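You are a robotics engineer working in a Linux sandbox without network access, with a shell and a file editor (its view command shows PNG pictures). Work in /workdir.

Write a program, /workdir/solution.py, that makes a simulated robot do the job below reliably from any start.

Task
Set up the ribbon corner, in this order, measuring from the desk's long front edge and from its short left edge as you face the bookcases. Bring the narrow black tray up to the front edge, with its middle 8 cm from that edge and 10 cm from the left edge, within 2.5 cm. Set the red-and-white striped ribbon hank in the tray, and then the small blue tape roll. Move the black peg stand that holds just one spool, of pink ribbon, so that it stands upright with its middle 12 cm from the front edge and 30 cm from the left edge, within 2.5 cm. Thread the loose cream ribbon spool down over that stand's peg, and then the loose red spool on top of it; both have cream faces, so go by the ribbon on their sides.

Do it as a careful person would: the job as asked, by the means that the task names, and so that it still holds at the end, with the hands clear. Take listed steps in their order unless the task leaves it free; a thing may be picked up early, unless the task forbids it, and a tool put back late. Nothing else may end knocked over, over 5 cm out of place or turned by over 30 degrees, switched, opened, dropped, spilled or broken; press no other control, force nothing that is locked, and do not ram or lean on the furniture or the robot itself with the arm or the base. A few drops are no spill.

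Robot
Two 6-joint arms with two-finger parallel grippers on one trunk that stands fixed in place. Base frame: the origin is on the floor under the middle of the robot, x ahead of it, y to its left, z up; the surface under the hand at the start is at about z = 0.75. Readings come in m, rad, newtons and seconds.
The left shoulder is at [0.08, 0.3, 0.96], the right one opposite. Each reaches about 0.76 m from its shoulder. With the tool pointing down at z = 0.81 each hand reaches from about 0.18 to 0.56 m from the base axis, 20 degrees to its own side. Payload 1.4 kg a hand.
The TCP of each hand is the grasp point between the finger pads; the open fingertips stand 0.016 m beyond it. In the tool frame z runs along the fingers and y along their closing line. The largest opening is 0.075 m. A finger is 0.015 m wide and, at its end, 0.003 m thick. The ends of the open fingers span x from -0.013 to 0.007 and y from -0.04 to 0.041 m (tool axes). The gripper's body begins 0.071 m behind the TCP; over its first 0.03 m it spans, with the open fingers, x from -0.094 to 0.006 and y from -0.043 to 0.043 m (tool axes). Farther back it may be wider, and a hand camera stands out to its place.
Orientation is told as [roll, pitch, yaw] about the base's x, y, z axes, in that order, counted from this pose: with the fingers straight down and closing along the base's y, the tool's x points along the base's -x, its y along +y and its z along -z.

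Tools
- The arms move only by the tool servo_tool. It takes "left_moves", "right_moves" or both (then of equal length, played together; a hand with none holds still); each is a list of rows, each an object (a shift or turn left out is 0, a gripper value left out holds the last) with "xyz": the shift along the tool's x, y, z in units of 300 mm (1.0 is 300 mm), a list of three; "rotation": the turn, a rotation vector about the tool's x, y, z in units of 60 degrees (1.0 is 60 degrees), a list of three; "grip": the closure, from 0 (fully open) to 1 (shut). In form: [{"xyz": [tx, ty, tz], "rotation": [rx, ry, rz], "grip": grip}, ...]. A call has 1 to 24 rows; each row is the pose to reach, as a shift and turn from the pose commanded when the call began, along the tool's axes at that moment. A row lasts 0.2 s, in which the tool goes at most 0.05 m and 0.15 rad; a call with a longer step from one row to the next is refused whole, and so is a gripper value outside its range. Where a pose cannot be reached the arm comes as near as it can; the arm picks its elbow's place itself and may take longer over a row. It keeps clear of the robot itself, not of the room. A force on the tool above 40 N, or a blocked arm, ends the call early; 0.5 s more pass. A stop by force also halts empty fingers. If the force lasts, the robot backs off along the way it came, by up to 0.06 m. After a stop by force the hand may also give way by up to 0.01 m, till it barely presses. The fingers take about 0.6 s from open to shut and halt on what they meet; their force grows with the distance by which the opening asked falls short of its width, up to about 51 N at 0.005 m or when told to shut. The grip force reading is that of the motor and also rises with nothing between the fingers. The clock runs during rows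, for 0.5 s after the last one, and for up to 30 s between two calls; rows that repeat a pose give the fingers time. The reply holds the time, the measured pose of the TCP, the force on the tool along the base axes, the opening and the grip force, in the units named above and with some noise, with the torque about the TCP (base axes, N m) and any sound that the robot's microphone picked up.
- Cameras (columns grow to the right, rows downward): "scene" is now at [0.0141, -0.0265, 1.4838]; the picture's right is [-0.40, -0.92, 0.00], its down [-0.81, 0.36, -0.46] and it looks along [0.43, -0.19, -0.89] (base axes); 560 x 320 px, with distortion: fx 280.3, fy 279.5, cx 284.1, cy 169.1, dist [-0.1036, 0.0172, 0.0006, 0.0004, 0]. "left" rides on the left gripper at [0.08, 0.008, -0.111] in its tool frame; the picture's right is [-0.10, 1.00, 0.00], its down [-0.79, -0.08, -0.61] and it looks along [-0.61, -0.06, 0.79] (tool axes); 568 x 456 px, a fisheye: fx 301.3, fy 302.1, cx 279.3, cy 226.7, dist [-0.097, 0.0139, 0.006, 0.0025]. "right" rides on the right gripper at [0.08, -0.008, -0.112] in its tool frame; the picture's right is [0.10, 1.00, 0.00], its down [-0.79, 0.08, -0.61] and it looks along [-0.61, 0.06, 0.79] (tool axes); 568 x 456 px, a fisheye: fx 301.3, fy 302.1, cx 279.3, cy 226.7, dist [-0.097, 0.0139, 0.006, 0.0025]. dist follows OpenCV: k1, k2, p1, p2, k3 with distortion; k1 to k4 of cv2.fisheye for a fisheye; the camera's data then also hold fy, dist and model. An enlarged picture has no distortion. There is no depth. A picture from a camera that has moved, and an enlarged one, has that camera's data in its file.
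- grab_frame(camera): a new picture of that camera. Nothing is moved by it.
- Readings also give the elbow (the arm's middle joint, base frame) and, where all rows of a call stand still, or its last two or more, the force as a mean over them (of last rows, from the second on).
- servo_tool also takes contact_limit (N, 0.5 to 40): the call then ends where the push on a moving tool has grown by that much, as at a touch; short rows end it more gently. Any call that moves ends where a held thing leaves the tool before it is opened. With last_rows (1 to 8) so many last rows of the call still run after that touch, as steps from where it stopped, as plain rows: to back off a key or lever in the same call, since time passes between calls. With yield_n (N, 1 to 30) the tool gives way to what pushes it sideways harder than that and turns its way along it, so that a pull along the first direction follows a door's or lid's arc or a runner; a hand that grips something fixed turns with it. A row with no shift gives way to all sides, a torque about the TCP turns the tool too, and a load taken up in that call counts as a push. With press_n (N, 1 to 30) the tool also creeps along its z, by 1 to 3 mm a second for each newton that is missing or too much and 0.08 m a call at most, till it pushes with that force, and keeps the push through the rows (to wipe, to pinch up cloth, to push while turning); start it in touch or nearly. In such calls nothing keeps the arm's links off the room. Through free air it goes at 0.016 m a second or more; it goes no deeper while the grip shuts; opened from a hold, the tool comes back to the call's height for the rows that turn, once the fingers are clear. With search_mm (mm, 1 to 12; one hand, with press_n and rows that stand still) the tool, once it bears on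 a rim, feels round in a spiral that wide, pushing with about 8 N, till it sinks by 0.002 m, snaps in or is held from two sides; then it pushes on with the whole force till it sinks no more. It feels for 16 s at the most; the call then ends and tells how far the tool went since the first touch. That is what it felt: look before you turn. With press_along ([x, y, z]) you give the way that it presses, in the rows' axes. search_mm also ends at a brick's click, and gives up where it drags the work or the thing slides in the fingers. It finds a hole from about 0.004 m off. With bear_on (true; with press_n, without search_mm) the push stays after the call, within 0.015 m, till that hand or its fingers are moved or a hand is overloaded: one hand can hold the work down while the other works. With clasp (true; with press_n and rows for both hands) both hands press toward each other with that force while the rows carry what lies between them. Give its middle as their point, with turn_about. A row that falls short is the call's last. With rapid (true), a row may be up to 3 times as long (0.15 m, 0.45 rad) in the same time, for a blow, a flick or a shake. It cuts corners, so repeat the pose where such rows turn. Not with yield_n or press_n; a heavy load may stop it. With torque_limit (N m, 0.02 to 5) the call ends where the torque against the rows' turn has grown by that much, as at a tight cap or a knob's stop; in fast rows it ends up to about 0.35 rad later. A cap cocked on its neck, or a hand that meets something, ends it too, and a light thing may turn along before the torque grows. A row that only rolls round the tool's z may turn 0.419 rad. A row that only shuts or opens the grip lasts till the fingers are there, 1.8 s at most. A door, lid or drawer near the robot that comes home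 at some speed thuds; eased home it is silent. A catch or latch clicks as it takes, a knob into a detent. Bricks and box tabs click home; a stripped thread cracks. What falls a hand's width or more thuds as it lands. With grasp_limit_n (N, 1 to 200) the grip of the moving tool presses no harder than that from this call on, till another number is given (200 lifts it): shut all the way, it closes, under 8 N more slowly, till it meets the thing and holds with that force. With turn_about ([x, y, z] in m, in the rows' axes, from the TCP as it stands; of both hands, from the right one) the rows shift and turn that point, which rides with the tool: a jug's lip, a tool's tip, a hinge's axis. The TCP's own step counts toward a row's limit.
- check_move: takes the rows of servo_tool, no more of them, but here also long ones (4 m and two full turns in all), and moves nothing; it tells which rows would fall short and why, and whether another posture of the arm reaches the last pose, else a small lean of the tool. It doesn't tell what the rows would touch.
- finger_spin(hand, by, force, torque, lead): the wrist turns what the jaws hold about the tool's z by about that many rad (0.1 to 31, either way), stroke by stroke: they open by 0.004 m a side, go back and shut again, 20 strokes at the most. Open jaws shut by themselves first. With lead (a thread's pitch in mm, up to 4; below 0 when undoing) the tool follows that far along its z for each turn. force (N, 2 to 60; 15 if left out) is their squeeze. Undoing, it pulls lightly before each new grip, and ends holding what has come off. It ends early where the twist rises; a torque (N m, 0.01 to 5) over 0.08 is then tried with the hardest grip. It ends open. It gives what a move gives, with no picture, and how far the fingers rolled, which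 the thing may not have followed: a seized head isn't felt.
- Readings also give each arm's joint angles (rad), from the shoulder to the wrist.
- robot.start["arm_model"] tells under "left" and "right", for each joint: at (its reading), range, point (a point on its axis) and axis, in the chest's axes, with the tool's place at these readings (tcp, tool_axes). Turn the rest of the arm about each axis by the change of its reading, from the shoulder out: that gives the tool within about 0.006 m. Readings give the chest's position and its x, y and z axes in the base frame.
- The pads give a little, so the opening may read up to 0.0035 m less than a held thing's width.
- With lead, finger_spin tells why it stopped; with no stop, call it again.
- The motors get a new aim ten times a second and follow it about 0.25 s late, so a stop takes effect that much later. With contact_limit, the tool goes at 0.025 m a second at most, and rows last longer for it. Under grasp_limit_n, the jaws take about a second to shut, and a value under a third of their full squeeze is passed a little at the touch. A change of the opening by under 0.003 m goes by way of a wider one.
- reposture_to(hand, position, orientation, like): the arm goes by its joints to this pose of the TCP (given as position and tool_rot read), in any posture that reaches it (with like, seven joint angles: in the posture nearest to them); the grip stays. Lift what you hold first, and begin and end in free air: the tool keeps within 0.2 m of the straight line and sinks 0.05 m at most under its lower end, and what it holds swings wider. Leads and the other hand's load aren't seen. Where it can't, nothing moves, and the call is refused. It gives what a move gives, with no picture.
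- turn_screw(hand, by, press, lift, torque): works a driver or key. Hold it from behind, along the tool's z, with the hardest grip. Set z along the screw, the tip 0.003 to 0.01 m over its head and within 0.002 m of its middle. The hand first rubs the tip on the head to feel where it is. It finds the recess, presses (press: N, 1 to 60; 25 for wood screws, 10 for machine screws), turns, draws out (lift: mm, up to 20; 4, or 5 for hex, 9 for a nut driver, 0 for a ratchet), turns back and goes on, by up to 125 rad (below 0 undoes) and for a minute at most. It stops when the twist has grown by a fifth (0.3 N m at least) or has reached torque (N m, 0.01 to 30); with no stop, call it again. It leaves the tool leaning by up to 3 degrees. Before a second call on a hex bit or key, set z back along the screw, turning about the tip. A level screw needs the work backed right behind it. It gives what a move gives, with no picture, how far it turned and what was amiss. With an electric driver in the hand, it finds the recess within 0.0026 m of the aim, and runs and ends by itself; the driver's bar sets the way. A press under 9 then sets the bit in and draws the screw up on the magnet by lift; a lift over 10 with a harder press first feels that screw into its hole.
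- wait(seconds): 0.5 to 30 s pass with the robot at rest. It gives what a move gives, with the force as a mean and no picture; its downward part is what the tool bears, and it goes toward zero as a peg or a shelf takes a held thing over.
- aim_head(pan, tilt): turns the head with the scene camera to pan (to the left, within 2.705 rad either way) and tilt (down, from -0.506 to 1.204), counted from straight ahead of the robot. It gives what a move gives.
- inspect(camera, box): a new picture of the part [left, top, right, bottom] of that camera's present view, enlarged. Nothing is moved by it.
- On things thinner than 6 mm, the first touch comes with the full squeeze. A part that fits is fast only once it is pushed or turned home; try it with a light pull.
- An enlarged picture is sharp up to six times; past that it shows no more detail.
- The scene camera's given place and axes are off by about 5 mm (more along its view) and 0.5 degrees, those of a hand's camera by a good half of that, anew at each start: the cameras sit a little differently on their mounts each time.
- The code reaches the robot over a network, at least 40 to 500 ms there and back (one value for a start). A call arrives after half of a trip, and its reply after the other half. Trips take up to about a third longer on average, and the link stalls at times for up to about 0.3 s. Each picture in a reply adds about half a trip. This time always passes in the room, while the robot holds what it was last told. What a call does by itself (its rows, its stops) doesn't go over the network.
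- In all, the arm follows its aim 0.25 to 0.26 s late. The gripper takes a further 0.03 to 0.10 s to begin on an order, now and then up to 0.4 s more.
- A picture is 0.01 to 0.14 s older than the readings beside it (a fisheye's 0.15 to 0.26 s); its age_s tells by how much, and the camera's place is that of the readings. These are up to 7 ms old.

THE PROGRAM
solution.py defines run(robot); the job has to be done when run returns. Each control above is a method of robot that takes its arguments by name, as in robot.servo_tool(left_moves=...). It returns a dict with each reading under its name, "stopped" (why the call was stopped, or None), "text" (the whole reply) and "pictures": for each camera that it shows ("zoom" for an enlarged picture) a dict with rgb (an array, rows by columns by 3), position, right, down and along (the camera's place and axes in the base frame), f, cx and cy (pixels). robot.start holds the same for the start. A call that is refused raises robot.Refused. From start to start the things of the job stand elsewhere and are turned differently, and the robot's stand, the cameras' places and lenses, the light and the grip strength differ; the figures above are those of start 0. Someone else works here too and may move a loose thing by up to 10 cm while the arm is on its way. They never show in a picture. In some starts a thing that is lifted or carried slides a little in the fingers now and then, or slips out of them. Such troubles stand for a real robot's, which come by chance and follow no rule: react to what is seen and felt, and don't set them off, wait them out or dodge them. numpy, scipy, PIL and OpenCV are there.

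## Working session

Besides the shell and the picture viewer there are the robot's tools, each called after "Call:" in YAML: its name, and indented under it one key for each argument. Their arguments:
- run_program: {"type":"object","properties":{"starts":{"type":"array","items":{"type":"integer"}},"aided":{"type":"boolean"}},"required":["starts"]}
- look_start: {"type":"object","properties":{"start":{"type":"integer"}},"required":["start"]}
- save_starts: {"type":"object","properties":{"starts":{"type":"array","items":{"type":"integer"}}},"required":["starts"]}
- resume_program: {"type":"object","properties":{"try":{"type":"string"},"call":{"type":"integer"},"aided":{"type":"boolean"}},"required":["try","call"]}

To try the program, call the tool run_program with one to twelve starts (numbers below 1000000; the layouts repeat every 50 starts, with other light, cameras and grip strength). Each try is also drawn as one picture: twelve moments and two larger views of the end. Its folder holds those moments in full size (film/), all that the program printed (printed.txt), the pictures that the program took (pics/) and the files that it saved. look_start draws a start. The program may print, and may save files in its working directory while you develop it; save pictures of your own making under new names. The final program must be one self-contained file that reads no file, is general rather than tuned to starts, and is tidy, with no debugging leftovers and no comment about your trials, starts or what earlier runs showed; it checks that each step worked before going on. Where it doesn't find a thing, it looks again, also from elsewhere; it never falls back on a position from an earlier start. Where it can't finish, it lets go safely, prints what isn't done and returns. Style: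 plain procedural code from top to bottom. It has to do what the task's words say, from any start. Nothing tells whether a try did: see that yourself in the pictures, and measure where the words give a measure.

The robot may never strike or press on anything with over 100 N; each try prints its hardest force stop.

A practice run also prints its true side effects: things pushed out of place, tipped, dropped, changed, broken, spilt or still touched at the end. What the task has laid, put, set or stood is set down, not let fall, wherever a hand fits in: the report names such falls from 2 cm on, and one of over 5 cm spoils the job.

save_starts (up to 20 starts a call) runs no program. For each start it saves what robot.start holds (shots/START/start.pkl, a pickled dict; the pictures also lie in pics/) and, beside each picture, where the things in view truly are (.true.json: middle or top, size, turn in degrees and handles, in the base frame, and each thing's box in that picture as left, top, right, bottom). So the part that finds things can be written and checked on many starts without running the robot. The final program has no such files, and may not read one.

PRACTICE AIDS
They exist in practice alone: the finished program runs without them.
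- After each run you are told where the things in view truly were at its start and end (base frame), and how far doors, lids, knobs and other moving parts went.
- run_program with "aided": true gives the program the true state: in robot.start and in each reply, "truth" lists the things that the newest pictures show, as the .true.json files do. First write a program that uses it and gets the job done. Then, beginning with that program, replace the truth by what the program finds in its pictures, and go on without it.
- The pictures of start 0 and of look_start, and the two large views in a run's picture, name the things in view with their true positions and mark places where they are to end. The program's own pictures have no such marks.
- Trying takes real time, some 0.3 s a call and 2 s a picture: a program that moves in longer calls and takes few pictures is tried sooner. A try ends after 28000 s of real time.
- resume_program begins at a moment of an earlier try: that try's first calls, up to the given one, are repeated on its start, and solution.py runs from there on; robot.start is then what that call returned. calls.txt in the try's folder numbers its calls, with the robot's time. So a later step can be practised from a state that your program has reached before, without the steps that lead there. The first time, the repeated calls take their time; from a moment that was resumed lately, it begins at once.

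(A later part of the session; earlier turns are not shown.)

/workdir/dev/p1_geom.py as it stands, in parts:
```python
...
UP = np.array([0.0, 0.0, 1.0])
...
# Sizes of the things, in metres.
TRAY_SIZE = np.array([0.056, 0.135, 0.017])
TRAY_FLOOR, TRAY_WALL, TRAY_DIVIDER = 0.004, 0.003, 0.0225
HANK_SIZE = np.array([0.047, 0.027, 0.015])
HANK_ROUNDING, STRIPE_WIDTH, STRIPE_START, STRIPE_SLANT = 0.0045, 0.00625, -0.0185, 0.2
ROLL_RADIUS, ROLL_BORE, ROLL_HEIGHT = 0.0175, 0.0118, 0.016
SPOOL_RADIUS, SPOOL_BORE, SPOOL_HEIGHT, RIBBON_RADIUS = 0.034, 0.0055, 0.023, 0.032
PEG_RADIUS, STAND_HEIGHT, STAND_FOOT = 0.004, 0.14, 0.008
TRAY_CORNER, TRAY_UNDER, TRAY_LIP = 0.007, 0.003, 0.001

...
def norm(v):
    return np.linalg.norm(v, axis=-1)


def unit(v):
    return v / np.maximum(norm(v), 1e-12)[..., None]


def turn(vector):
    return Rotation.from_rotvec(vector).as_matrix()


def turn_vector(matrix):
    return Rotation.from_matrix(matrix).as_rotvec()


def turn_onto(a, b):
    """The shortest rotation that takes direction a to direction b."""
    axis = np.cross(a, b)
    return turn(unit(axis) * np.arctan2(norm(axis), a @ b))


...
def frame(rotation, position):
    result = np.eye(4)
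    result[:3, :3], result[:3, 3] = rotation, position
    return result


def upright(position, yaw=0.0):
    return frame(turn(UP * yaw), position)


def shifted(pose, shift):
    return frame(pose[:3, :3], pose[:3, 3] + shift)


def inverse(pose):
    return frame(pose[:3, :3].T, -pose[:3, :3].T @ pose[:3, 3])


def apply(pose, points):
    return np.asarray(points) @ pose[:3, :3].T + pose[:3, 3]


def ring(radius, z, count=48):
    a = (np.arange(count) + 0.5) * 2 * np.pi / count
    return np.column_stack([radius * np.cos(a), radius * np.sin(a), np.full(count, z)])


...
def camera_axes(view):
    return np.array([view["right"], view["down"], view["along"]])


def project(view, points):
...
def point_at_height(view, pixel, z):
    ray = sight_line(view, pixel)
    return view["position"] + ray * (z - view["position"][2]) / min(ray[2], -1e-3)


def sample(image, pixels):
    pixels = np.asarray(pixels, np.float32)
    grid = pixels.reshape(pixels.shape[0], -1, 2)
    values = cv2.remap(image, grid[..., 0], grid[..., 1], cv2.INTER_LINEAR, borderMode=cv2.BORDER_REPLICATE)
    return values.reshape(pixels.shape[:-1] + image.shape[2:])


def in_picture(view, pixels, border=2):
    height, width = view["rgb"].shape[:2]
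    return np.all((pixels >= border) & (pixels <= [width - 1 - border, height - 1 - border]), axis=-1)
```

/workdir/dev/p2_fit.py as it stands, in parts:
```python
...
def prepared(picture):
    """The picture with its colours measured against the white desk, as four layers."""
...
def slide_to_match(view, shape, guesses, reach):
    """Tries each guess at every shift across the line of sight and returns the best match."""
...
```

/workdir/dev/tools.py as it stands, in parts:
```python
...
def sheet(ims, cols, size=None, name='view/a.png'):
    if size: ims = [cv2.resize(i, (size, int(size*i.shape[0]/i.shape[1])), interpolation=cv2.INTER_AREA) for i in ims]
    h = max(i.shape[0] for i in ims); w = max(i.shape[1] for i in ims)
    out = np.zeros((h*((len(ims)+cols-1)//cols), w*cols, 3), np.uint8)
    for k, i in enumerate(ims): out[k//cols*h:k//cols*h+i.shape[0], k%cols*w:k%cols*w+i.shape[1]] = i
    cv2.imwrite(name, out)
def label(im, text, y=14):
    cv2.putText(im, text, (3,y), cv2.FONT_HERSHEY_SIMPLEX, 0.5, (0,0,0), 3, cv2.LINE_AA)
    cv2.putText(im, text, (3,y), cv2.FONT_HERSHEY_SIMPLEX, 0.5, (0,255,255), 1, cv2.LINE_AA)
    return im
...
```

```bash
cd /workdir; python3 - <<'E'
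s=open('dev/p1_geom.py').read()
s=s.replace("0.0045, 0.00625, -0.0185, 0.2","0.0042, 0.00618, -0.0191, 0.21").replace("TRAY_SIZE = np.array([0.056, 0.135, 0.017])","TRAY_SIZE = np.array([0.0557, 0.135, 0.0165])")
s=s.replace("0.007, 0.003, 0.001","0.008, 0.0045, 0.0008").replace("0.0175, 0.0118, 0.016","0.0175, 0.0119, 0.0158").replace("0.034, 0.0055, 0.023","0.034, 0.0054, 0.023")
open('dev/p1_geom.py','w').write(s)
E
cat >> dev/tools.py <<'E'
def world_shape(things, centre):
    items=[]
    for t in things:
        if 'centre' not in t: continue
        c=np.array(t['centre'],float); y=np.radians(t.get('yaw',0))
        if t['name']=='ribbon tray': items.append((tray_edges,upright([*c[:2],0.75825],y)))
        if t['name']=='washi tape roll': items.append((roll_edges,upright([*c[:2],0.7579])))
        if t['name']=='striped ribbon hank': items.append((hank_edges,upright([*c[:2],0.7575],y)))
        if t['name']=='ribbon spool' and c[2]<0.765: items.append((spool_edges,upright([*c[:2],0.7615])))
        if t['name']=='tall ribbon stand': items.append((stand_edges,upright([*c[:2],0.75])))
    def shape(eye):
        out=[]
        for s,p in items:
            p=shifted(p,-centre); r=s(apply(inverse(p),eye)).copy()
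            r[:,:3]=apply(p,r[:,:3]); r[:,3:6]=r[:,3:6]@p[:3,:3].T; r[:,6:9]=r[:,6:9]@p[:3,:3].T
            out.append(r)
        return np.vstack(out)
    return shape,items
def fk_chain(m,q):
    Tm=np.eye(4); pts=[]; axs=[]
    for i in range(7):
        a=np.array(m['axis'][i]); p=np.array(m['point'][i])+[0,0,0.96]
        pts.append(apply(Tm,p)); axs.append(Tm[:3,:3]@a)
        Rr=turn(a*(q[i]-m['at'][i])); Tm=Tm@frame(Rr,p-Rr@p)
    return np.array(pts),np.array(axs),Tm@frame(np.array(m['tool_axes']).T,np.array(m['tcp'])+[0,0,0.96])
E
cat > dev/t3.py <<'E'
for f in ('p1_geom','p2_fit','tools'): exec(open(f'dev/{f}.py').read())
T,log=pickle.load(open('runs/007_start19/log.pkl','rb'))
for t in T:
    if t['name']=='ribbon tray' and 'centre' in t: t['centre']=[0.383,-0.039,0.758]; t['yaw']=-1
M=pickle.load(open('shots/19/start.pkl','rb'))['arm_model']
P={'tray':(tray_edges,upright([0.383,-0.039,0.7585],np.radians(-1))),'hank':(hank_edges,upright([0.43,0.167,0.7575],np.radians(14))),'roll':(roll_edges,upright([0.315,0.01,0.758])),
   'red':(spool_edges,upright([0.315,-0.149,0.7615])),'cream':(spool_edges,upright([0.435,-0.173,0.7615]))}
for n,side,r,full,z in log:
    v=prepared(full); shape,g=P[n]
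    p=fit(v,shape,slide_to_match(v,shape,[shifted(g,(g[:3,3]-v['position'])*k) for k in (0,-.05,.05)],0.025))[0]
    W,_=world_shape(T,g[:3,3])
    e=turn_onto(UP,p[:3,2]) if n!='hank' else turn(np.radians([0,2.5,0]))
    best=max([fit(v,W,frame(turn(UP*y)@e,p[:3,3]),reach=0.005) for y in (-0.04,-0.02,0,0.02)],key=lambda a:a[1])
    E_=best[0]@inverse(upright(g[:3,3]))   # true -> read frame
    A=inverse(E_)                          # read -> true
    q=r[side+'_joint angles']; pts,axs,tool=fk_chain(M[side],q)
    tcp=np.array(r[side+'_position'])
    w=turn_vector(A[:3,:3]); d=apply(A,tcp)-tcp
    J=np.array([np.r_[axs[i],np.cross(axs[i],tcp-pts[i])] for i in (0,1,3,4,5,6)]).T
    print(side,n,'%.2f'%best[1],'rot',np.degrees(w).round(1),'tcp',(d*1e3).round(1),'dq',np.degrees(np.linalg.solve(J,np.r_[w,d])).round(1),np.round(np.array(q)[[0,1,3,4,5,6]],1))
E
python3 dev/t3.py
```

```text
left tray 0.67 rot [ 1.1 -2.7  1.6] tcp [ 0.8 -5.1  5.3] dq [ 1.1 -2.   2.2 -1.9  2.3  2.7] [0.5 1.1 1.  1.1 1.6 0.5]
left tray 0.47 rot [-1.6 -3.   2.2] tcp [-6.3 -5.6 10.9] dq [ 2.  -2.4  2.2 -1.4  3.   3.5] [0.8 0.5 2.1 0.  2.  0.6]
left tray 0.53 rot [ 0.1 -3.2  1.8] tcp [-2.2 -4.3  7.5] dq [ 1.2 -2.3  2.5 -2.4  2.3  3.1] [ 0.8  0.9  1.2  1.   1.6 -0.8]
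left tray 0.60 rot [ 0.9 -1.4  2.3] tcp [-2.1  1.4  5.8] dq [ 0.8 -2.4  2.4 -2.1  2.4  2.8] [ 0.5  0.6  1.9  0.3  1.  -1. ]
left hank 0.64 rot [ 1.4 -2.4  1.4] tcp [ 1.9 -4.6  4.6] dq [ 1.1 -1.9  1.9 -2.   2.   2.5] [0.3 0.9 1.3 1.  1.6 0.3]
left hank 0.71 rot [-1.1 -2.   1.9] tcp [-3.2 -1.9 10.5] dq [ 0.9 -2.6  2.1 -1.1  1.6  2.4] [ 0.4  0.4  2.3 -0.3  1.8  0.3]
left hank 0.24 rot [-0.3 -4.   2. ] tcp [-1.3 -2.9  7.7] dq [ 1.  -3.6  4.5 -4.5  1.7  3. ] [ 0.5  0.8  1.5  0.8  1.6 -1. ]
left hank 0.44 rot [ 2.1 -0.6  1.3] tcp [-2.2  3.5  3.3] dq [ 0.5 -2.   1.8 -1.3  2.4  1.9] [ 0.2  0.6  1.9  0.5  0.9 -1.4]
left hank 0.75 rot [-0.4 -2.8  2.1] tcp [ 4.2 -2.8  7.2] dq [ 0.5 -1.7  1.2 -1.3  0.8  2.7] [0.4 0.7 1.8 0.7 1.9 1.4]
left roll 0.27 rot [ 0.5 12.5  1.1] tcp [ 7.2 -5.9 -2.7] dq [ -3.1  11.5 -18.2  16.4  -7.9  -2.1] [0.7 0.8 1.5 0.9 1.6 0.7]
left roll 0.47 rot [-2.3 -2.4  2.5] tcp [-6.  -3.9 10. ] dq [ 2.  -2.3  2.2 -1.7  3.1  3.7] [ 1.   0.4  2.3 -0.2  2.   0.5]
right red 0.65 rot [-0.9 -3.8  2.8] tcp [ 2.1  5.3 -3. ] dq [ 2.2 -1.3  2.  -3.7  2.5 -0.5] [0.5 0.4 2.  0.7 1.6 0.5]
right red 0.65 rot [-1.3 -3.5  1.3] tcp [1.5 5.8 6.4] dq [ 2.7 -1.1  0.8 -1.8  3.4 -0.4] [0.7 0.  2.6 0.  1.9 0.6]
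right red 0.82 rot [-1.9 -4.1  2.5] tcp [-2.9  2.7 -3.3] dq [ 1.7 -1.7  2.5 -4.1  2.4 -1. ] [0.1 0.3 2.4 0.3 1.1 1.7]
right cream 0.73 rot [-1.5 -3.4  2.5] tcp [ 1.9  3.1 -2.7] dq [ 1.5 -1.8  3.3 -4.2  2.4 -1. ] [0.3 0.8 1.4 0.9 1.6 0.3]
right cream 0.94 rot [-2.3 -3.8  2.7] tcp [-4.   3.3 -5.3] dq [ 1.3 -1.7  3.2 -4.6  2.4 -1.5] [0.  0.6 1.8 0.6 1.1 1.6]
```

```bash
cd /workdir; cat > dev/p3_find.py <<'E'
# ---------------------------------------------------------------- finding things in a picture

SHAPES = {"tray": tray_edges, "hank": hank_edges, "roll": roll_edges, "spool": spool_edges, "stand": stand_edges}
REST_HEIGHT = {"tray": TRAY_SIZE[2] / 2, "hank": HANK_SIZE[2] / 2, "roll": ROLL_HEIGHT / 2,
               "spool": SPOOL_HEIGHT / 2, "stand": 0.0}
GOOD_SHARE = {"tray": 0.6, "hank": 0.55, "roll": 0.6, "spool": 0.6, "stand": 0.6}


def kind_of(name):
    return name.split()[-1]


def likeness(view, kind, spots):
    """How much the picture looks as if such a thing stood at each of these spots."""
    def layer(which, offsets):
        pixels = project(view, spots[:, None] + offsets)
        usable = in_picture(view, pixels) & (sample(view["hidden"], pixels) == 0)
        return sample(view["layers"], pixels)[..., which] * usable

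    if kind == "tray":
        return np.clip(layer(DARK, np.vstack([ring(0.01, 0.0, 4), ring(0.022, 0.0, 8)])) - 0.55, 0, 0.2).mean(1)
    if kind == "roll":
        return np.clip(layer(BLUE, ring(0.015, ROLL_HEIGHT / 2, 12)), 0, 0.25).mean(1)
    if kind == "hank":
        red = np.clip(layer(RED, np.vstack([ring(r, HANK_SIZE[2] / 2, 9) for r in (0.005, 0.012)])), 0, 0.4)
        return red.mean(1) * red.std(1) * 4
    if kind == "spool":
        top = SPOOL_HEIGHT / 2
        return layer(DARK, ring(0.002, top, 4)).mean(1) - np.sort(layer(DARK, ring(0.014, top, 10)), 1)[:, -2]
    heights = np.linspace(0.045, 0.13, 7)[:, None] * UP
    across = 0.011 * unit(np.cross(UP, view["position"] - spots))[:, None]
    beside = np.maximum(layer(DARK, heights + across), layer(DARK, heights - across))
    foot = layer(DARK, ring(0.02, STAND_FOOT + SPOOL_HEIGHT, 8))
    tip = layer(DARK, np.array([[0, 0, STAND_HEIGHT + 0.02]]))[:, 0]
    return np.clip(layer(DARK, heights) - beside, 0, 0.5).mean(1) - 0.3 * np.clip(np.median(foot, 1), 0, 1) - 0.05 * tip


def rest_poses(kind, spot):
    """The ways in which such a thing may lie at a spot."""
    if kind == "tray":
        return [[upright(spot, yaw) for yaw in np.radians(np.arange(-90, 90, 7.5))]]
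    if kind == "hank":
        return [[upright(spot, yaw) @ frame(turn([flip, 0, 0]), 0) for yaw in np.radians(np.arange(start, start + 180, 12))]
                for flip in (0, np.pi) for start in (0, 180)]
    return [[upright(spot)]]


def search(view, kind, low, high, tilt=0.05, height=0.005, count=4):
    """Things of a kind that rest on the desk between two corners, as (share, pose, covariance), best first."""
    xs, ys = (np.arange(low[i], high[i], 0.004) for i in (0, 1))
    grid = np.stack([*np.meshgrid(xs, ys, indexing="ij"), np.full((len(xs), len(ys)), DESK_Z + REST_HEIGHT[kind])], -1)
    spots = grid.reshape(-1, 3)
    scores = np.concatenate([likeness(view, kind, part) for part in np.array_split(spots, len(spots) // 20000 + 1)])
    if kind in ("tray", "hank", "roll"):
        scores = cv2.GaussianBlur(scores.reshape(len(xs), len(ys)), (0, 0), 5 if kind == "tray" else 1.5).ravel()
    found = []
    for _ in range(count):
        spot = spots[np.argmax(scores)]
        if scores.max() < 0.03:
            break
        scores[norm(spots - spot) < (0.06 if kind == "tray" else 0.03)] = 0
        tries = []
        for guesses in rest_poses(kind, spot):
            guess = slide_to_match(view, SHAPES[kind], guesses, 0.045 if kind == "tray" else 0.014)
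            guess[:3, 3] = point_at_height(view, project(view, guess[:3, 3]), spot[2])
            pose, share, covariance = fit(view, SHAPES[kind], guess, 0.005, tilt, height)
            tries.append((share, pose, covariance))
        best = max(tries, key=lambda result: result[0])
        if best[0] > GOOD_SHARE[kind] and all(norm(best[1][:3, 3] - other[1][:3, 3]) > 0.02 for other in found):
            found.append(best)
    return sorted(found, key=lambda result: -result[0])


def ribbon_redness(view, pose):
    """How red the side of a spool is against its face, or None if the side doesn't show."""
    eye = apply(inverse(pose), view["position"])
    top = SPOOL_HEIGHT / 2 * np.sign(eye[2])
    side = np.vstack([ring(RIBBON_RADIUS, z * top) for z in (-0.6, -0.3, 0.0, 0.3)])
    crossing = side + (eye - side) * ((top - side[:, 2]) / (eye[2] - side[:, 2]))[:, None]
    facing = np.sum(unit(side * [1, 1, 0]) * (eye - side), 1) > 0
    pixels = project(view, apply(pose, side[facing & (norm(crossing[:, :2]) > SPOOL_RADIUS + 0.0015)]))
    if len(pixels) < 10 or not in_picture(view, pixels).all():
        return None
    rgb = view["rgb"].astype(np.float32)
    ribbon = np.median(sample(rgb, pixels), axis=0) + 1
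    face = np.median(sample(rgb, project(view, apply(pose, ring(0.02, top)))), axis=0) + 1
    return np.log(ribbon[0] / ribbon[1]) - np.log(face[0] / face[1])


def best_edge(view, start, run, inward, offsets, angles):
    """Searches for a straight border of the white desk top; returns a point on it and its direction."""
    best = (-np.inf, start, run)
    for angle in angles:
        direction, across = turn(UP * angle) @ unit(run), turn(UP * angle) @ inward
        stations = np.linspace(0, norm(run), 50)[:, None] * direction
        pixels = project(view, start + offsets[:, None, None] * across + stations)
        light = np.where(in_picture(view, pixels), sample(view["light"], pixels), np.nan)
        step = max(1, round(0.004 / (offsets[1] - offsets[0])))
        rise = np.nan_to_num(np.minimum(light[2 * step:], 1.0) - light[:-2 * step])
        score = np.mean(np.sort(rise, 1)[:, 8:-12], 1) * np.median(np.nan_to_num(light[2 * step:]), 1).clip(0, 0.7)
        if score.max() > best[0]:
            best = (score.max(), start + offsets[np.argmax(score) + step] * across, direction)
    return best


def find_desk(view):
    """The desk's frame: origin at the front left corner, x away from the front edge, y to the left."""
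    x, y = np.eye(3)[:2]
    angles = np.radians(np.arange(-12, 12.1, 0.4))
    front_score, front, along_front = best_edge(view, np.array([0.0, -0.2, DESK_Z]), 0.35 * y, x,
                                                np.arange(0.12, 0.5, 0.001), angles)
    back = np.cross(along_front, UP)
    left_score, left, _ = best_edge(view, front + 0.02 * back, 0.4 * back, -along_front,
                                    np.arange(-0.7, -0.2, 0.001), np.radians(np.arange(-2, 2.1, 0.25)))
    if min(front_score, left_score) < 0.03:
        return None
    return frame(np.column_stack([back, along_front, UP]), left - 0.02 * back)


E
cat > dev/t4.py <<'E'
for f in ('p1_geom','p2_fit','p3_find','tools'): exec(open(f'dev/{f}.py').read())
NM={'tray':'ribbon tray','hank':'striped ribbon hank','roll':'washi tape roll','spool':'ribbon spool','stand':'tall ribbon stand'}
for i in range(40):
    d=pickle.load(open(f'shots/{i}/start.pkl','rb')); T=json.load(open(f'shots/{i}/pics/000_scene.true.json'))['things']
    t0=time.time(); v=prepared(d['pictures']['scene']); D=find_desk(v)
    g=lambda n:[x for x in T if x['name']==n and 'centre' in x]
    dk=g('white packing desk')[0]; c=np.array([dk['centre'][0]-0.475,dk['centre'][1]+1.15])
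    if D is None: print(i,'no desk'); continue
    s=f"{i:2d} desk {np.round((D[:2,3]-c)*1e3)} {np.degrees(turn_vector(D[:3,:3])[2]):.1f}"
    for k in NM:
        F=search(v,k,D[:2,3]+[0,-0.6],D[:2,3]+[0.52,0.0],tilt=0.01,height=0.002)
        s+=f' |{k}'
        for sh,p,cv in F:
            tt=min(g(NM[k]),key=lambda x:norm(p[:2,3]-x['centre'][:2]))
            e=(apply(inverse(D),p[:3,3])[:2]-(tt['centre'][:2]-c))*1e3
            s+=f' {sh:.2f}({e[0]:.0f},{e[1]:.0f})'
            if k in('hank','tray'): s+='%.0f'%((np.degrees(np.arctan2(p[1,0],p[0,0]))-tt['yaw']+180)%360-180)
            if k=='spool': r=ribbon_redness(v,p); s+='r%.2f'%(r if r is not None else 9)
    print(s,'%.1fs'%(time.time()-t0))
E
python3 dev/t4.py
```

```text
 0 desk [11. -4.] -0.8 |tray 1.00(3,1)-1 |hank 0.75(4,0)-0 |roll 0.75(6,1) |spool 0.93(4,1)r-0.02 0.86(12,-1)r0.05 |stand 0.86(3,1) 2.8s
 1 desk [-49.  -9.] 0.0 |tray 1.00(45,-1)1 |hank 0.67(45,1)0 |roll 0.71(48,1) |spool 0.97(45,-3)r0.09 0.95(48,-3)r-0.02 0.74(54,-3)r0.07 |stand 0.81(45,-1) 2.4s
 2 desk [0. 5.] -0.4 |tray 1.00(12,0)-0 |hank 0.60(13,-3)180 |roll 0.66(10,-1) |spool 1.00(8,-6)r0.02 0.68(17,-6)r0.14 |stand 0.79(8,-5) 2.7s
 3 desk [-6.  1.] 0.0 |tray 1.00(-0,2)-0 |hank |roll 0.73(5,3) |spool 1.00(1,2)r0.01 0.99(5,2)r0.12 0.97(2,2)r0.11 |stand 1.00(0,2) 3.2s
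 4 desk [-9. -1.] -0.4 |tray 1.00(9,-1)-0 |hank 0.62(11,2)-4 |roll 0.78(11,-2) |spool 1.00(7,-4)r0.36 0.91(9,-3)r-0.02 0.88(16,-3)r0.14 |stand 0.97(9,-2) 2.7s
 5 desk [ 3. -4.] 0.0 |tray 0.93(4,2)0 |hank |roll 0.76(7,2) |spool 1.00(3,2)r0.31 1.00(3,2)r-0.00 0.89(9,1)r0.13 |stand 0.92(3,2) 2.6s
 6 desk [ 0. -3.] 0.0 |tray 1.00(8,-1)1 0.76(8,-23)1 |hank 0.60(9,0)-4 |roll 0.71(10,-2) |spool 1.00(5,-5)r0.32 0.85(13,-5)r0.11 |stand 0.90(6,-3) 3.0s
 7 desk [ 4. -0.] 0.4 |tray 1.00(4,-3)0 |hank 0.68(5,-2)-4 |roll 0.76(6,1) |spool 0.96(-1,-2)r0.34 0.93(1,-4)r-0.02 0.87(8,-5)r0.13 |stand 0.77(1,-3) 3.2s
 8 desk [-3.  4.] 0.0 |tray 0.90(-2,0)0 |hank |roll 0.78(2,1) |spool 1.00(-0,2)r-0.03 0.93(1,2)r0.12 0.92(4,1)r0.08 |stand 0.92(-2,1) 2.6s
 9 desk [ -2. -16.] 0.0 |tray 1.00(1,2)0 |hank 0.58(0,2)0 |roll 0.78(6,2) |spool 1.00(4,1)r0.40 1.00(5,2)r-0.02 0.89(9,2)r0.14 |stand 0.96(3,3) 0.67(-18,4) 2.5s
10 desk [-0.  3.] 0.0 |tray 1.00(9,-3)-0 |hank |roll 0.69(13,0) |spool 1.00(6,-4)r0.39 0.98(7,-5)r0.00 0.93(15,-4)r0.14 |stand 0.93(8,-3) 2.3s
11 desk [-132.   13.] 0.0 |tray 1.00(150,-7)0 |hank |roll 0.66(146,-7) |spool 1.00(143,-11)r0.24 1.00(147,-12)r0.00 0.88(154,-10)r0.13 |stand 0.97(146,-10) 2.4s
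12 desk [-2. 11.] -0.4 |tray 1.00(5,3)-1 |hank 0.59(10,7)176 |roll 0.70(9,-1) |spool 0.88(11,1)r0.12 |stand 0.94(4,2) 2.7s
13 desk [-98.  11.] -0.4 |tray 1.00(97,-1)-0 |hank |roll 0.68(98,0) |spool 1.00(95,-4)r0.40 0.96(96,-3)r-0.01 0.86(103,-3)r0.07 |stand 0.87(94,-1) 2.7s
14 desk [-143.    2.] 0.0 |tray 0.99(140,0)-0 |hank |roll 0.76(143,1) |spool 0.88(146,-0)r0.13 |stand 0.88(138,1) 2.4s
15 desk [-3. 11.] -0.4 |tray 1.00(11,3)-0 |hank 0.55(12,5)-6 |roll 0.61(12,4) |spool 1.00(9,-2)r0.21 1.00(10,-0)r-0.00 0.77(16,0)r0.08 |stand 0.88(8,0) 2.6s
16 desk [-6. -8.] 0.4 |tray 0.97(-2,2)1 |hank |roll 0.78(1,3) |spool 1.00(0,3)r0.23 0.86(4,3)r0.12 |stand 0.94(-3,4) 0.66(-23,7) 2.8s
17 desk [-10.  -7.] -1.2 |tray 0.83(14,2)-1 |hank |roll 0.73(19,4) |spool 1.00(19,2)r0.36 0.88(18,4)r-0.02 0.87(23,2)r0.11 |stand 0.97(15,4) 2.9s
18 desk [-5. -1.] -0.4 |tray 1.00(-2,2)-0 |hank 0.57(2,-2)177 |roll 0.77(3,3) |spool 1.00(2,3)r0.44 0.97(1,4)r-0.03 0.78(6,3)r0.04 |stand 0.87(-2,4) 2.6s
19 desk [-1. -2.] 0.0 |tray 1.00(7,-1)-0 |hank 0.70(8,1)1 |roll 0.69(9,-0) |spool 1.00(5,-2)r0.28 0.79(14,-2)r0.14 |stand 0.89(7,-2) 2.6s
20 desk [-17.   5.] 0.4 |tray 1.00(8,-3)0 |hank 0.72(8,-2)-0 |roll 0.70(8,-3) |spool 1.00(5,-5)r0.54 0.90(13,-5)r0.13 0.90(6,-5)r-0.02 |stand 0.93(7,-4) 2.8s
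21 desk [-5.  9.] -0.8 |tray 0.97(16,6)-1 |hank |roll 0.74(20,4) |spool 0.96(17,4)r0.37 0.88(22,3)r0.11 0.88(16,5)r-0.01 |stand 0.94(14,5) 0.72(-8,9) 2.7s
22 desk [3. 1.] 0.0 |tray 1.00(6,2)0 |hank |roll 0.80(6,1) |spool 1.00(5,1)r0.38 0.95(7,0)r-0.04 0.87(13,1)r0.14 |stand 0.94(6,2) 2.5s
23 desk [-5.  0.] -0.4 |tray 1.00(3,0)-0 |hank 0.71(3,2)1 |roll 0.76(7,-1) |spool 1.00(4,-2)r0.53 0.97(10,-2)r0.14 0.95(5,-2)r-0.02 |stand 0.98(3,-0) 2.6s
24 desk [-4. 10.] 0.0 |tray 1.00(6,-0)-0 |hank 0.70(4,-1)0 |roll 0.68(8,-1) |spool 1.00(4,-1)r0.54 0.97(11,-2)r0.12 0.92(4,-0)r-0.01 |stand 0.97(4,-0) 2.6s
25 desk [-50.  11.] 0.0 |tray 1.00(47,-3)-1 0.71(47,-25)-0 |hank |roll |spool 0.94(46,-5)r0.12 0.74(47,-4)r0.00 0.71(54,-3)r0.00 |stand 0.84(45,-4) 2.5s
26 desk [-5.  1.] 0.0 |tray 0.98(-1,-1)-0 |hank |roll 0.78(2,-0) |spool 1.00(-1,-1)r0.26 1.00(-1,-1)r-0.01 0.86(6,-1)r0.10 |stand 0.92(-2,-1) 0.64(-24,1) 2.4s
27 desk [0. 3.] -0.8 |tray 0.99(8,2)-1 |hank 0.63(10,-0)177 |roll 0.81(8,-0) |spool 1.00(6,-2)r0.23 0.92(13,-0)r0.12 |stand 0.98(7,-0) 2.6s
28 desk [-3.  2.] 0.4 |tray 1.00(7,1)0 |hank |roll 0.80(8,1) |spool 1.00(6,0)r0.14 1.00(6,0)r-0.02 0.82(11,-1)r0.12 |stand 0.94(6,0) 2.5s
29 desk [ 8. -6.] -0.8 |tray 0.99(-1,1)-1 |hank 0.62(1,3)-0 |roll 0.79(2,3) |spool 0.96(1,2)r-0.03 0.93(1,2)r0.12 0.80(5,2)r0.13 |stand 0.91(-1,2) 2.4s
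30 desk [ 7. -2.] 0.0 |tray 1.00(5,-1)0 |hank |roll 0.74(5,0) |spool 0.96(1,-2)r0.17 0.94(3,-3)r0.01 0.77(10,-2)r0.13 |stand 0.78(2,-2) 2.1s
31 desk [-3. 12.] 1.2 |tray 0.96(1,-5)-0 |hank |roll 0.74(8,-3) |spool 0.97(-2,-1)r0.26 0.96(-3,-2)r-0.02 0.87(5,-5)r0.12 |stand 0.97(-2,-4) 2.2s
32 desk [-6. -5.] -0.4 |tray 0.79(-2,5)-0 |hank |roll 0.79(4,3) |spool 0.99(3,4)r0.11 0.96(1,6)r-0.00 0.82(5,4)r0.13 |stand 0.95(-0,5) 2.3s
33 desk [3. 1.] 0.0 |tray 0.94(5,3)-0 |hank |roll 0.71(9,3) |spool 1.00(7,4)r0.25 0.82(12,3)r0.12 |stand 0.93(4,4) 0.67(-16,7) 2.3s
34 desk [-4.  8.] 0.4 |tray 1.00(17,-0)0 |hank |roll 0.79(18,1) |spool 1.00(14,-2)r0.45 0.99(15,-2)r-0.02 0.82(21,-3)r0.11 |stand 0.93(15,-2) 2.3s
35 no desk
36 desk [-12.   2.] 0.0 |tray 1.00(7,2)0 |hank |roll 0.78(10,1) |spool 1.00(6,-2)r0.27 1.00(7,-1)r-0.02 0.88(14,-0)r0.13 |stand 0.96(6,1) 0.65(-17,4) 2.3s
37 desk [ 5. -0.] 0.0 |tray 0.98(-2,-1)-0 |hank |roll 0.80(0,1) |spool 1.00(-3,2)r0.40 0.97(-3,1)r-0.02 0.89(2,-0)r0.11 |stand 0.96(-4,1) 0.68(-24,5) 2.3s
38 desk [-11.  -1.] 0.8 |tray 0.84(2,2)1 |hank |roll 0.69(7,4) |spool 1.00(4,5)r0.36 0.89(3,5)r0.02 0.85(9,3)r0.08 |stand 0.89(1,5) 0.62(128,342) 2.2s
39 desk [-11.   6.] 0.4 |tray 0.95(0,0)1 |hank |roll 0.72(4,2) |spool 1.00(2,1)r0.22 0.93(1,2)r-0.01 0.78(7,1)r0.13 |stand 0.85(-2,2) 2.3s
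```

```bash
cd /workdir; cat > dev/t5.py <<'E'
for f in ('p1_geom','p2_fit','p3_find','tools'): exec(open(f'dev/{f}.py').read())
ims=[]
for i in (1,11,13,14,25,35):
    d=pickle.load(open(f'shots/{i}/start.pkl','rb')); v=d['pictures']['scene']
    X,Y=np.meshgrid(np.arange(0.7,0.05,-0.002),np.arange(0.5,-0.5,-0.002),indexing='ij')
    im=sample(v['rgb'],project(v,np.stack([X,Y,0*X+0.75],-1)))[...,::-1].copy()
    ims.append(label(im,str(i)))
sheet(ims,3)
E
python3 dev/t5.py
```

```text
(no output)
```

View /workdir/view/a.png

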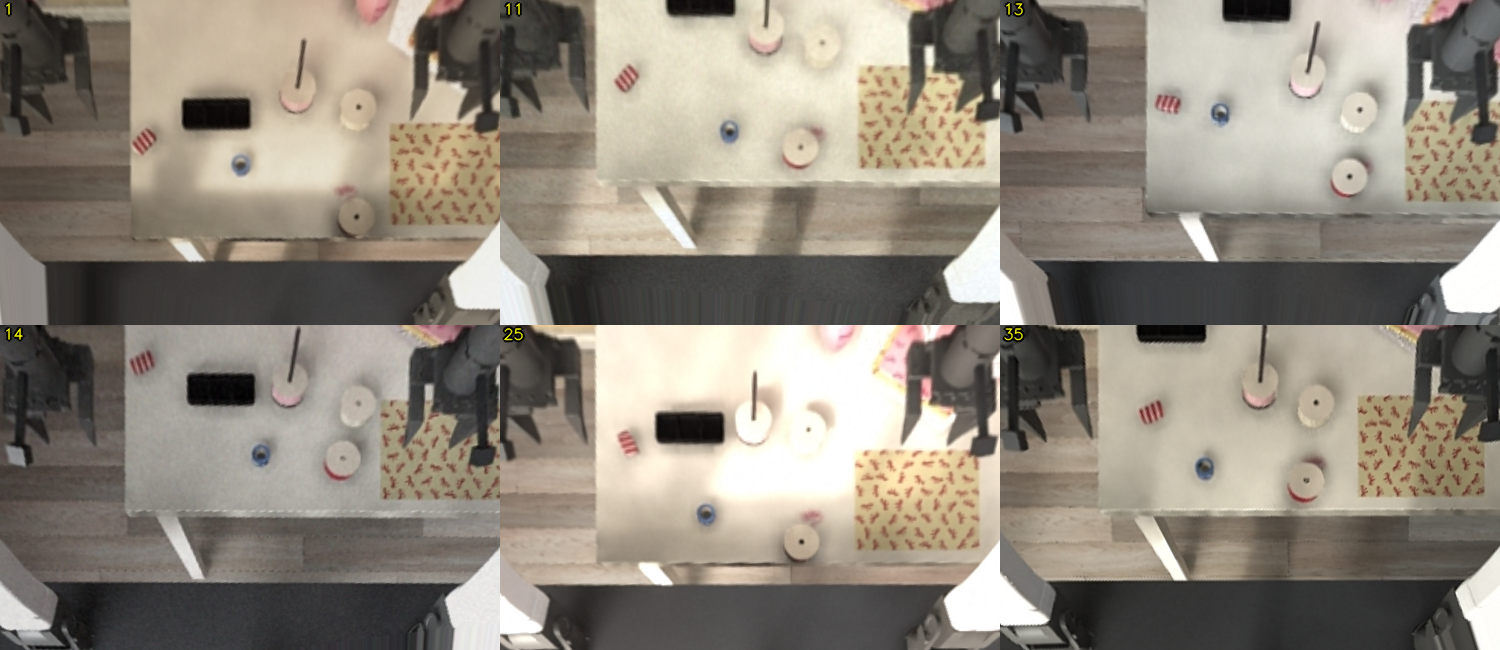

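```bash
cd /workdir; cat > dev/t6.py <<'E'
for f in ('p1_geom','p2_fit','p3_find','tools'): exec(open(f'dev/{f}.py').read())
ims=[]
for side in ('right','left'):
    acc=[]
    for i in range(40):
        d=pickle.load(open(f'shots/{i}/start.pkl','rb')); v=prepared(d['pictures'][side])
        Tt=frame(Rotation.from_euler('xyz',d[side+'_tool_rot']).as_matrix()@TOOL_DOWN,d[side+'_position'])
        Z,Y=np.meshgrid(np.arange(0.03,-0.11,-0.0002),np.arange(-0.09,0.09,0.0002),indexing='ij')
        acc.append(sample(v['light'],project(v,apply(Tt,np.stack([0*Y+0.006,Y,Z],-1)))))
        if i<2: print(side,apply(inverse(Tt),v['position']),camera_axes(v)@Tt[:3,:3])
    m=np.median(acc,0); im=cv2.cvtColor((255*np.clip(m,0,1)**0.6).astype(np.uint8),cv2.COLOR_GRAY2BGR)
    for k in range(0,900,50):
        for j in range(0,700,50): cv2.circle(im,(k,j),2 if (k==450 or j==150) else 1,(0,0,255),-1)
    ims.append(im)
    if side=='right':
        for z in np.arange(0.018,-0.06,-0.004):
            row=m[int(round((0.03-z)/0.0002))]; dk=row<0.62
            e=np.nonzero(np.diff(dk.astype(int)))[0]
            print('%.3f'%z,(-0.09+(e+0.5)*0.0002).round(4))
sheet(ims,2)
E
python3 dev/t6.py
```

```text
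right [ 0.0805 -0.0085 -0.1119] [[ 0.0995  0.995   0.0001]
 [-0.7876  0.0788 -0.6112]
 [-0.6081  0.0607  0.7915]]
right [ 0.0798 -0.0068 -0.1118] [[ 0.0982  0.9952  0.0018]
 [-0.7862  0.0787 -0.6129]
 [-0.61    0.0587  0.7902]]
0.018 []
0.014 [0.0389 0.0397]
0.010 [-0.0425 -0.0377  0.0351  0.0413]
0.006 [-0.0433 -0.0367  0.0333  0.0419]
0.002 [-0.0443 -0.0357  0.0319  0.0423]
-0.002 [-0.0449 -0.0349  0.0307  0.0431]
-0.006 [-0.0457 -0.0343  0.0299  0.0439]
-0.010 [-0.0461 -0.0337  0.0293  0.0447]
-0.014 [-0.0469 -0.0331  0.0285  0.0457]
-0.018 [-0.0485 -0.0325  0.0279  0.0471]
-0.022 [-0.0501 -0.0319  0.0269  0.0493]
-0.026 [-0.0521 -0.0315  0.0261  0.0505]
-0.030 [-0.0535 -0.0311  0.0255  0.0525]
-0.034 [-0.0551 -0.0307  0.0249  0.0547]
-0.038 [-0.0567 -0.0303  0.0243  0.0563]
-0.042 [-0.0587 -0.0297  0.0235  0.0577]
-0.046 [-0.0601 -0.0293  0.0229  0.0597]
-0.050 [-0.0613 -0.0287  0.0221  0.0611]
-0.054 [-0.0621 -0.0281  0.0215  0.0623]
-0.058 [-0.0623 -0.0273  0.0207  0.0627]
left [ 0.0801  0.008  -0.1125] [[-0.0966  0.9953  0.0009]
 [-0.7874 -0.0758 -0.6117]
 [-0.6088 -0.0597  0.7911]]
left [ 0.08    0.0076 -0.1125] [[-0.0979  0.9952  0.0001]
 [-0.7861 -0.0772 -0.6134]
 [-0.6103 -0.0601  0.7899]]
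```

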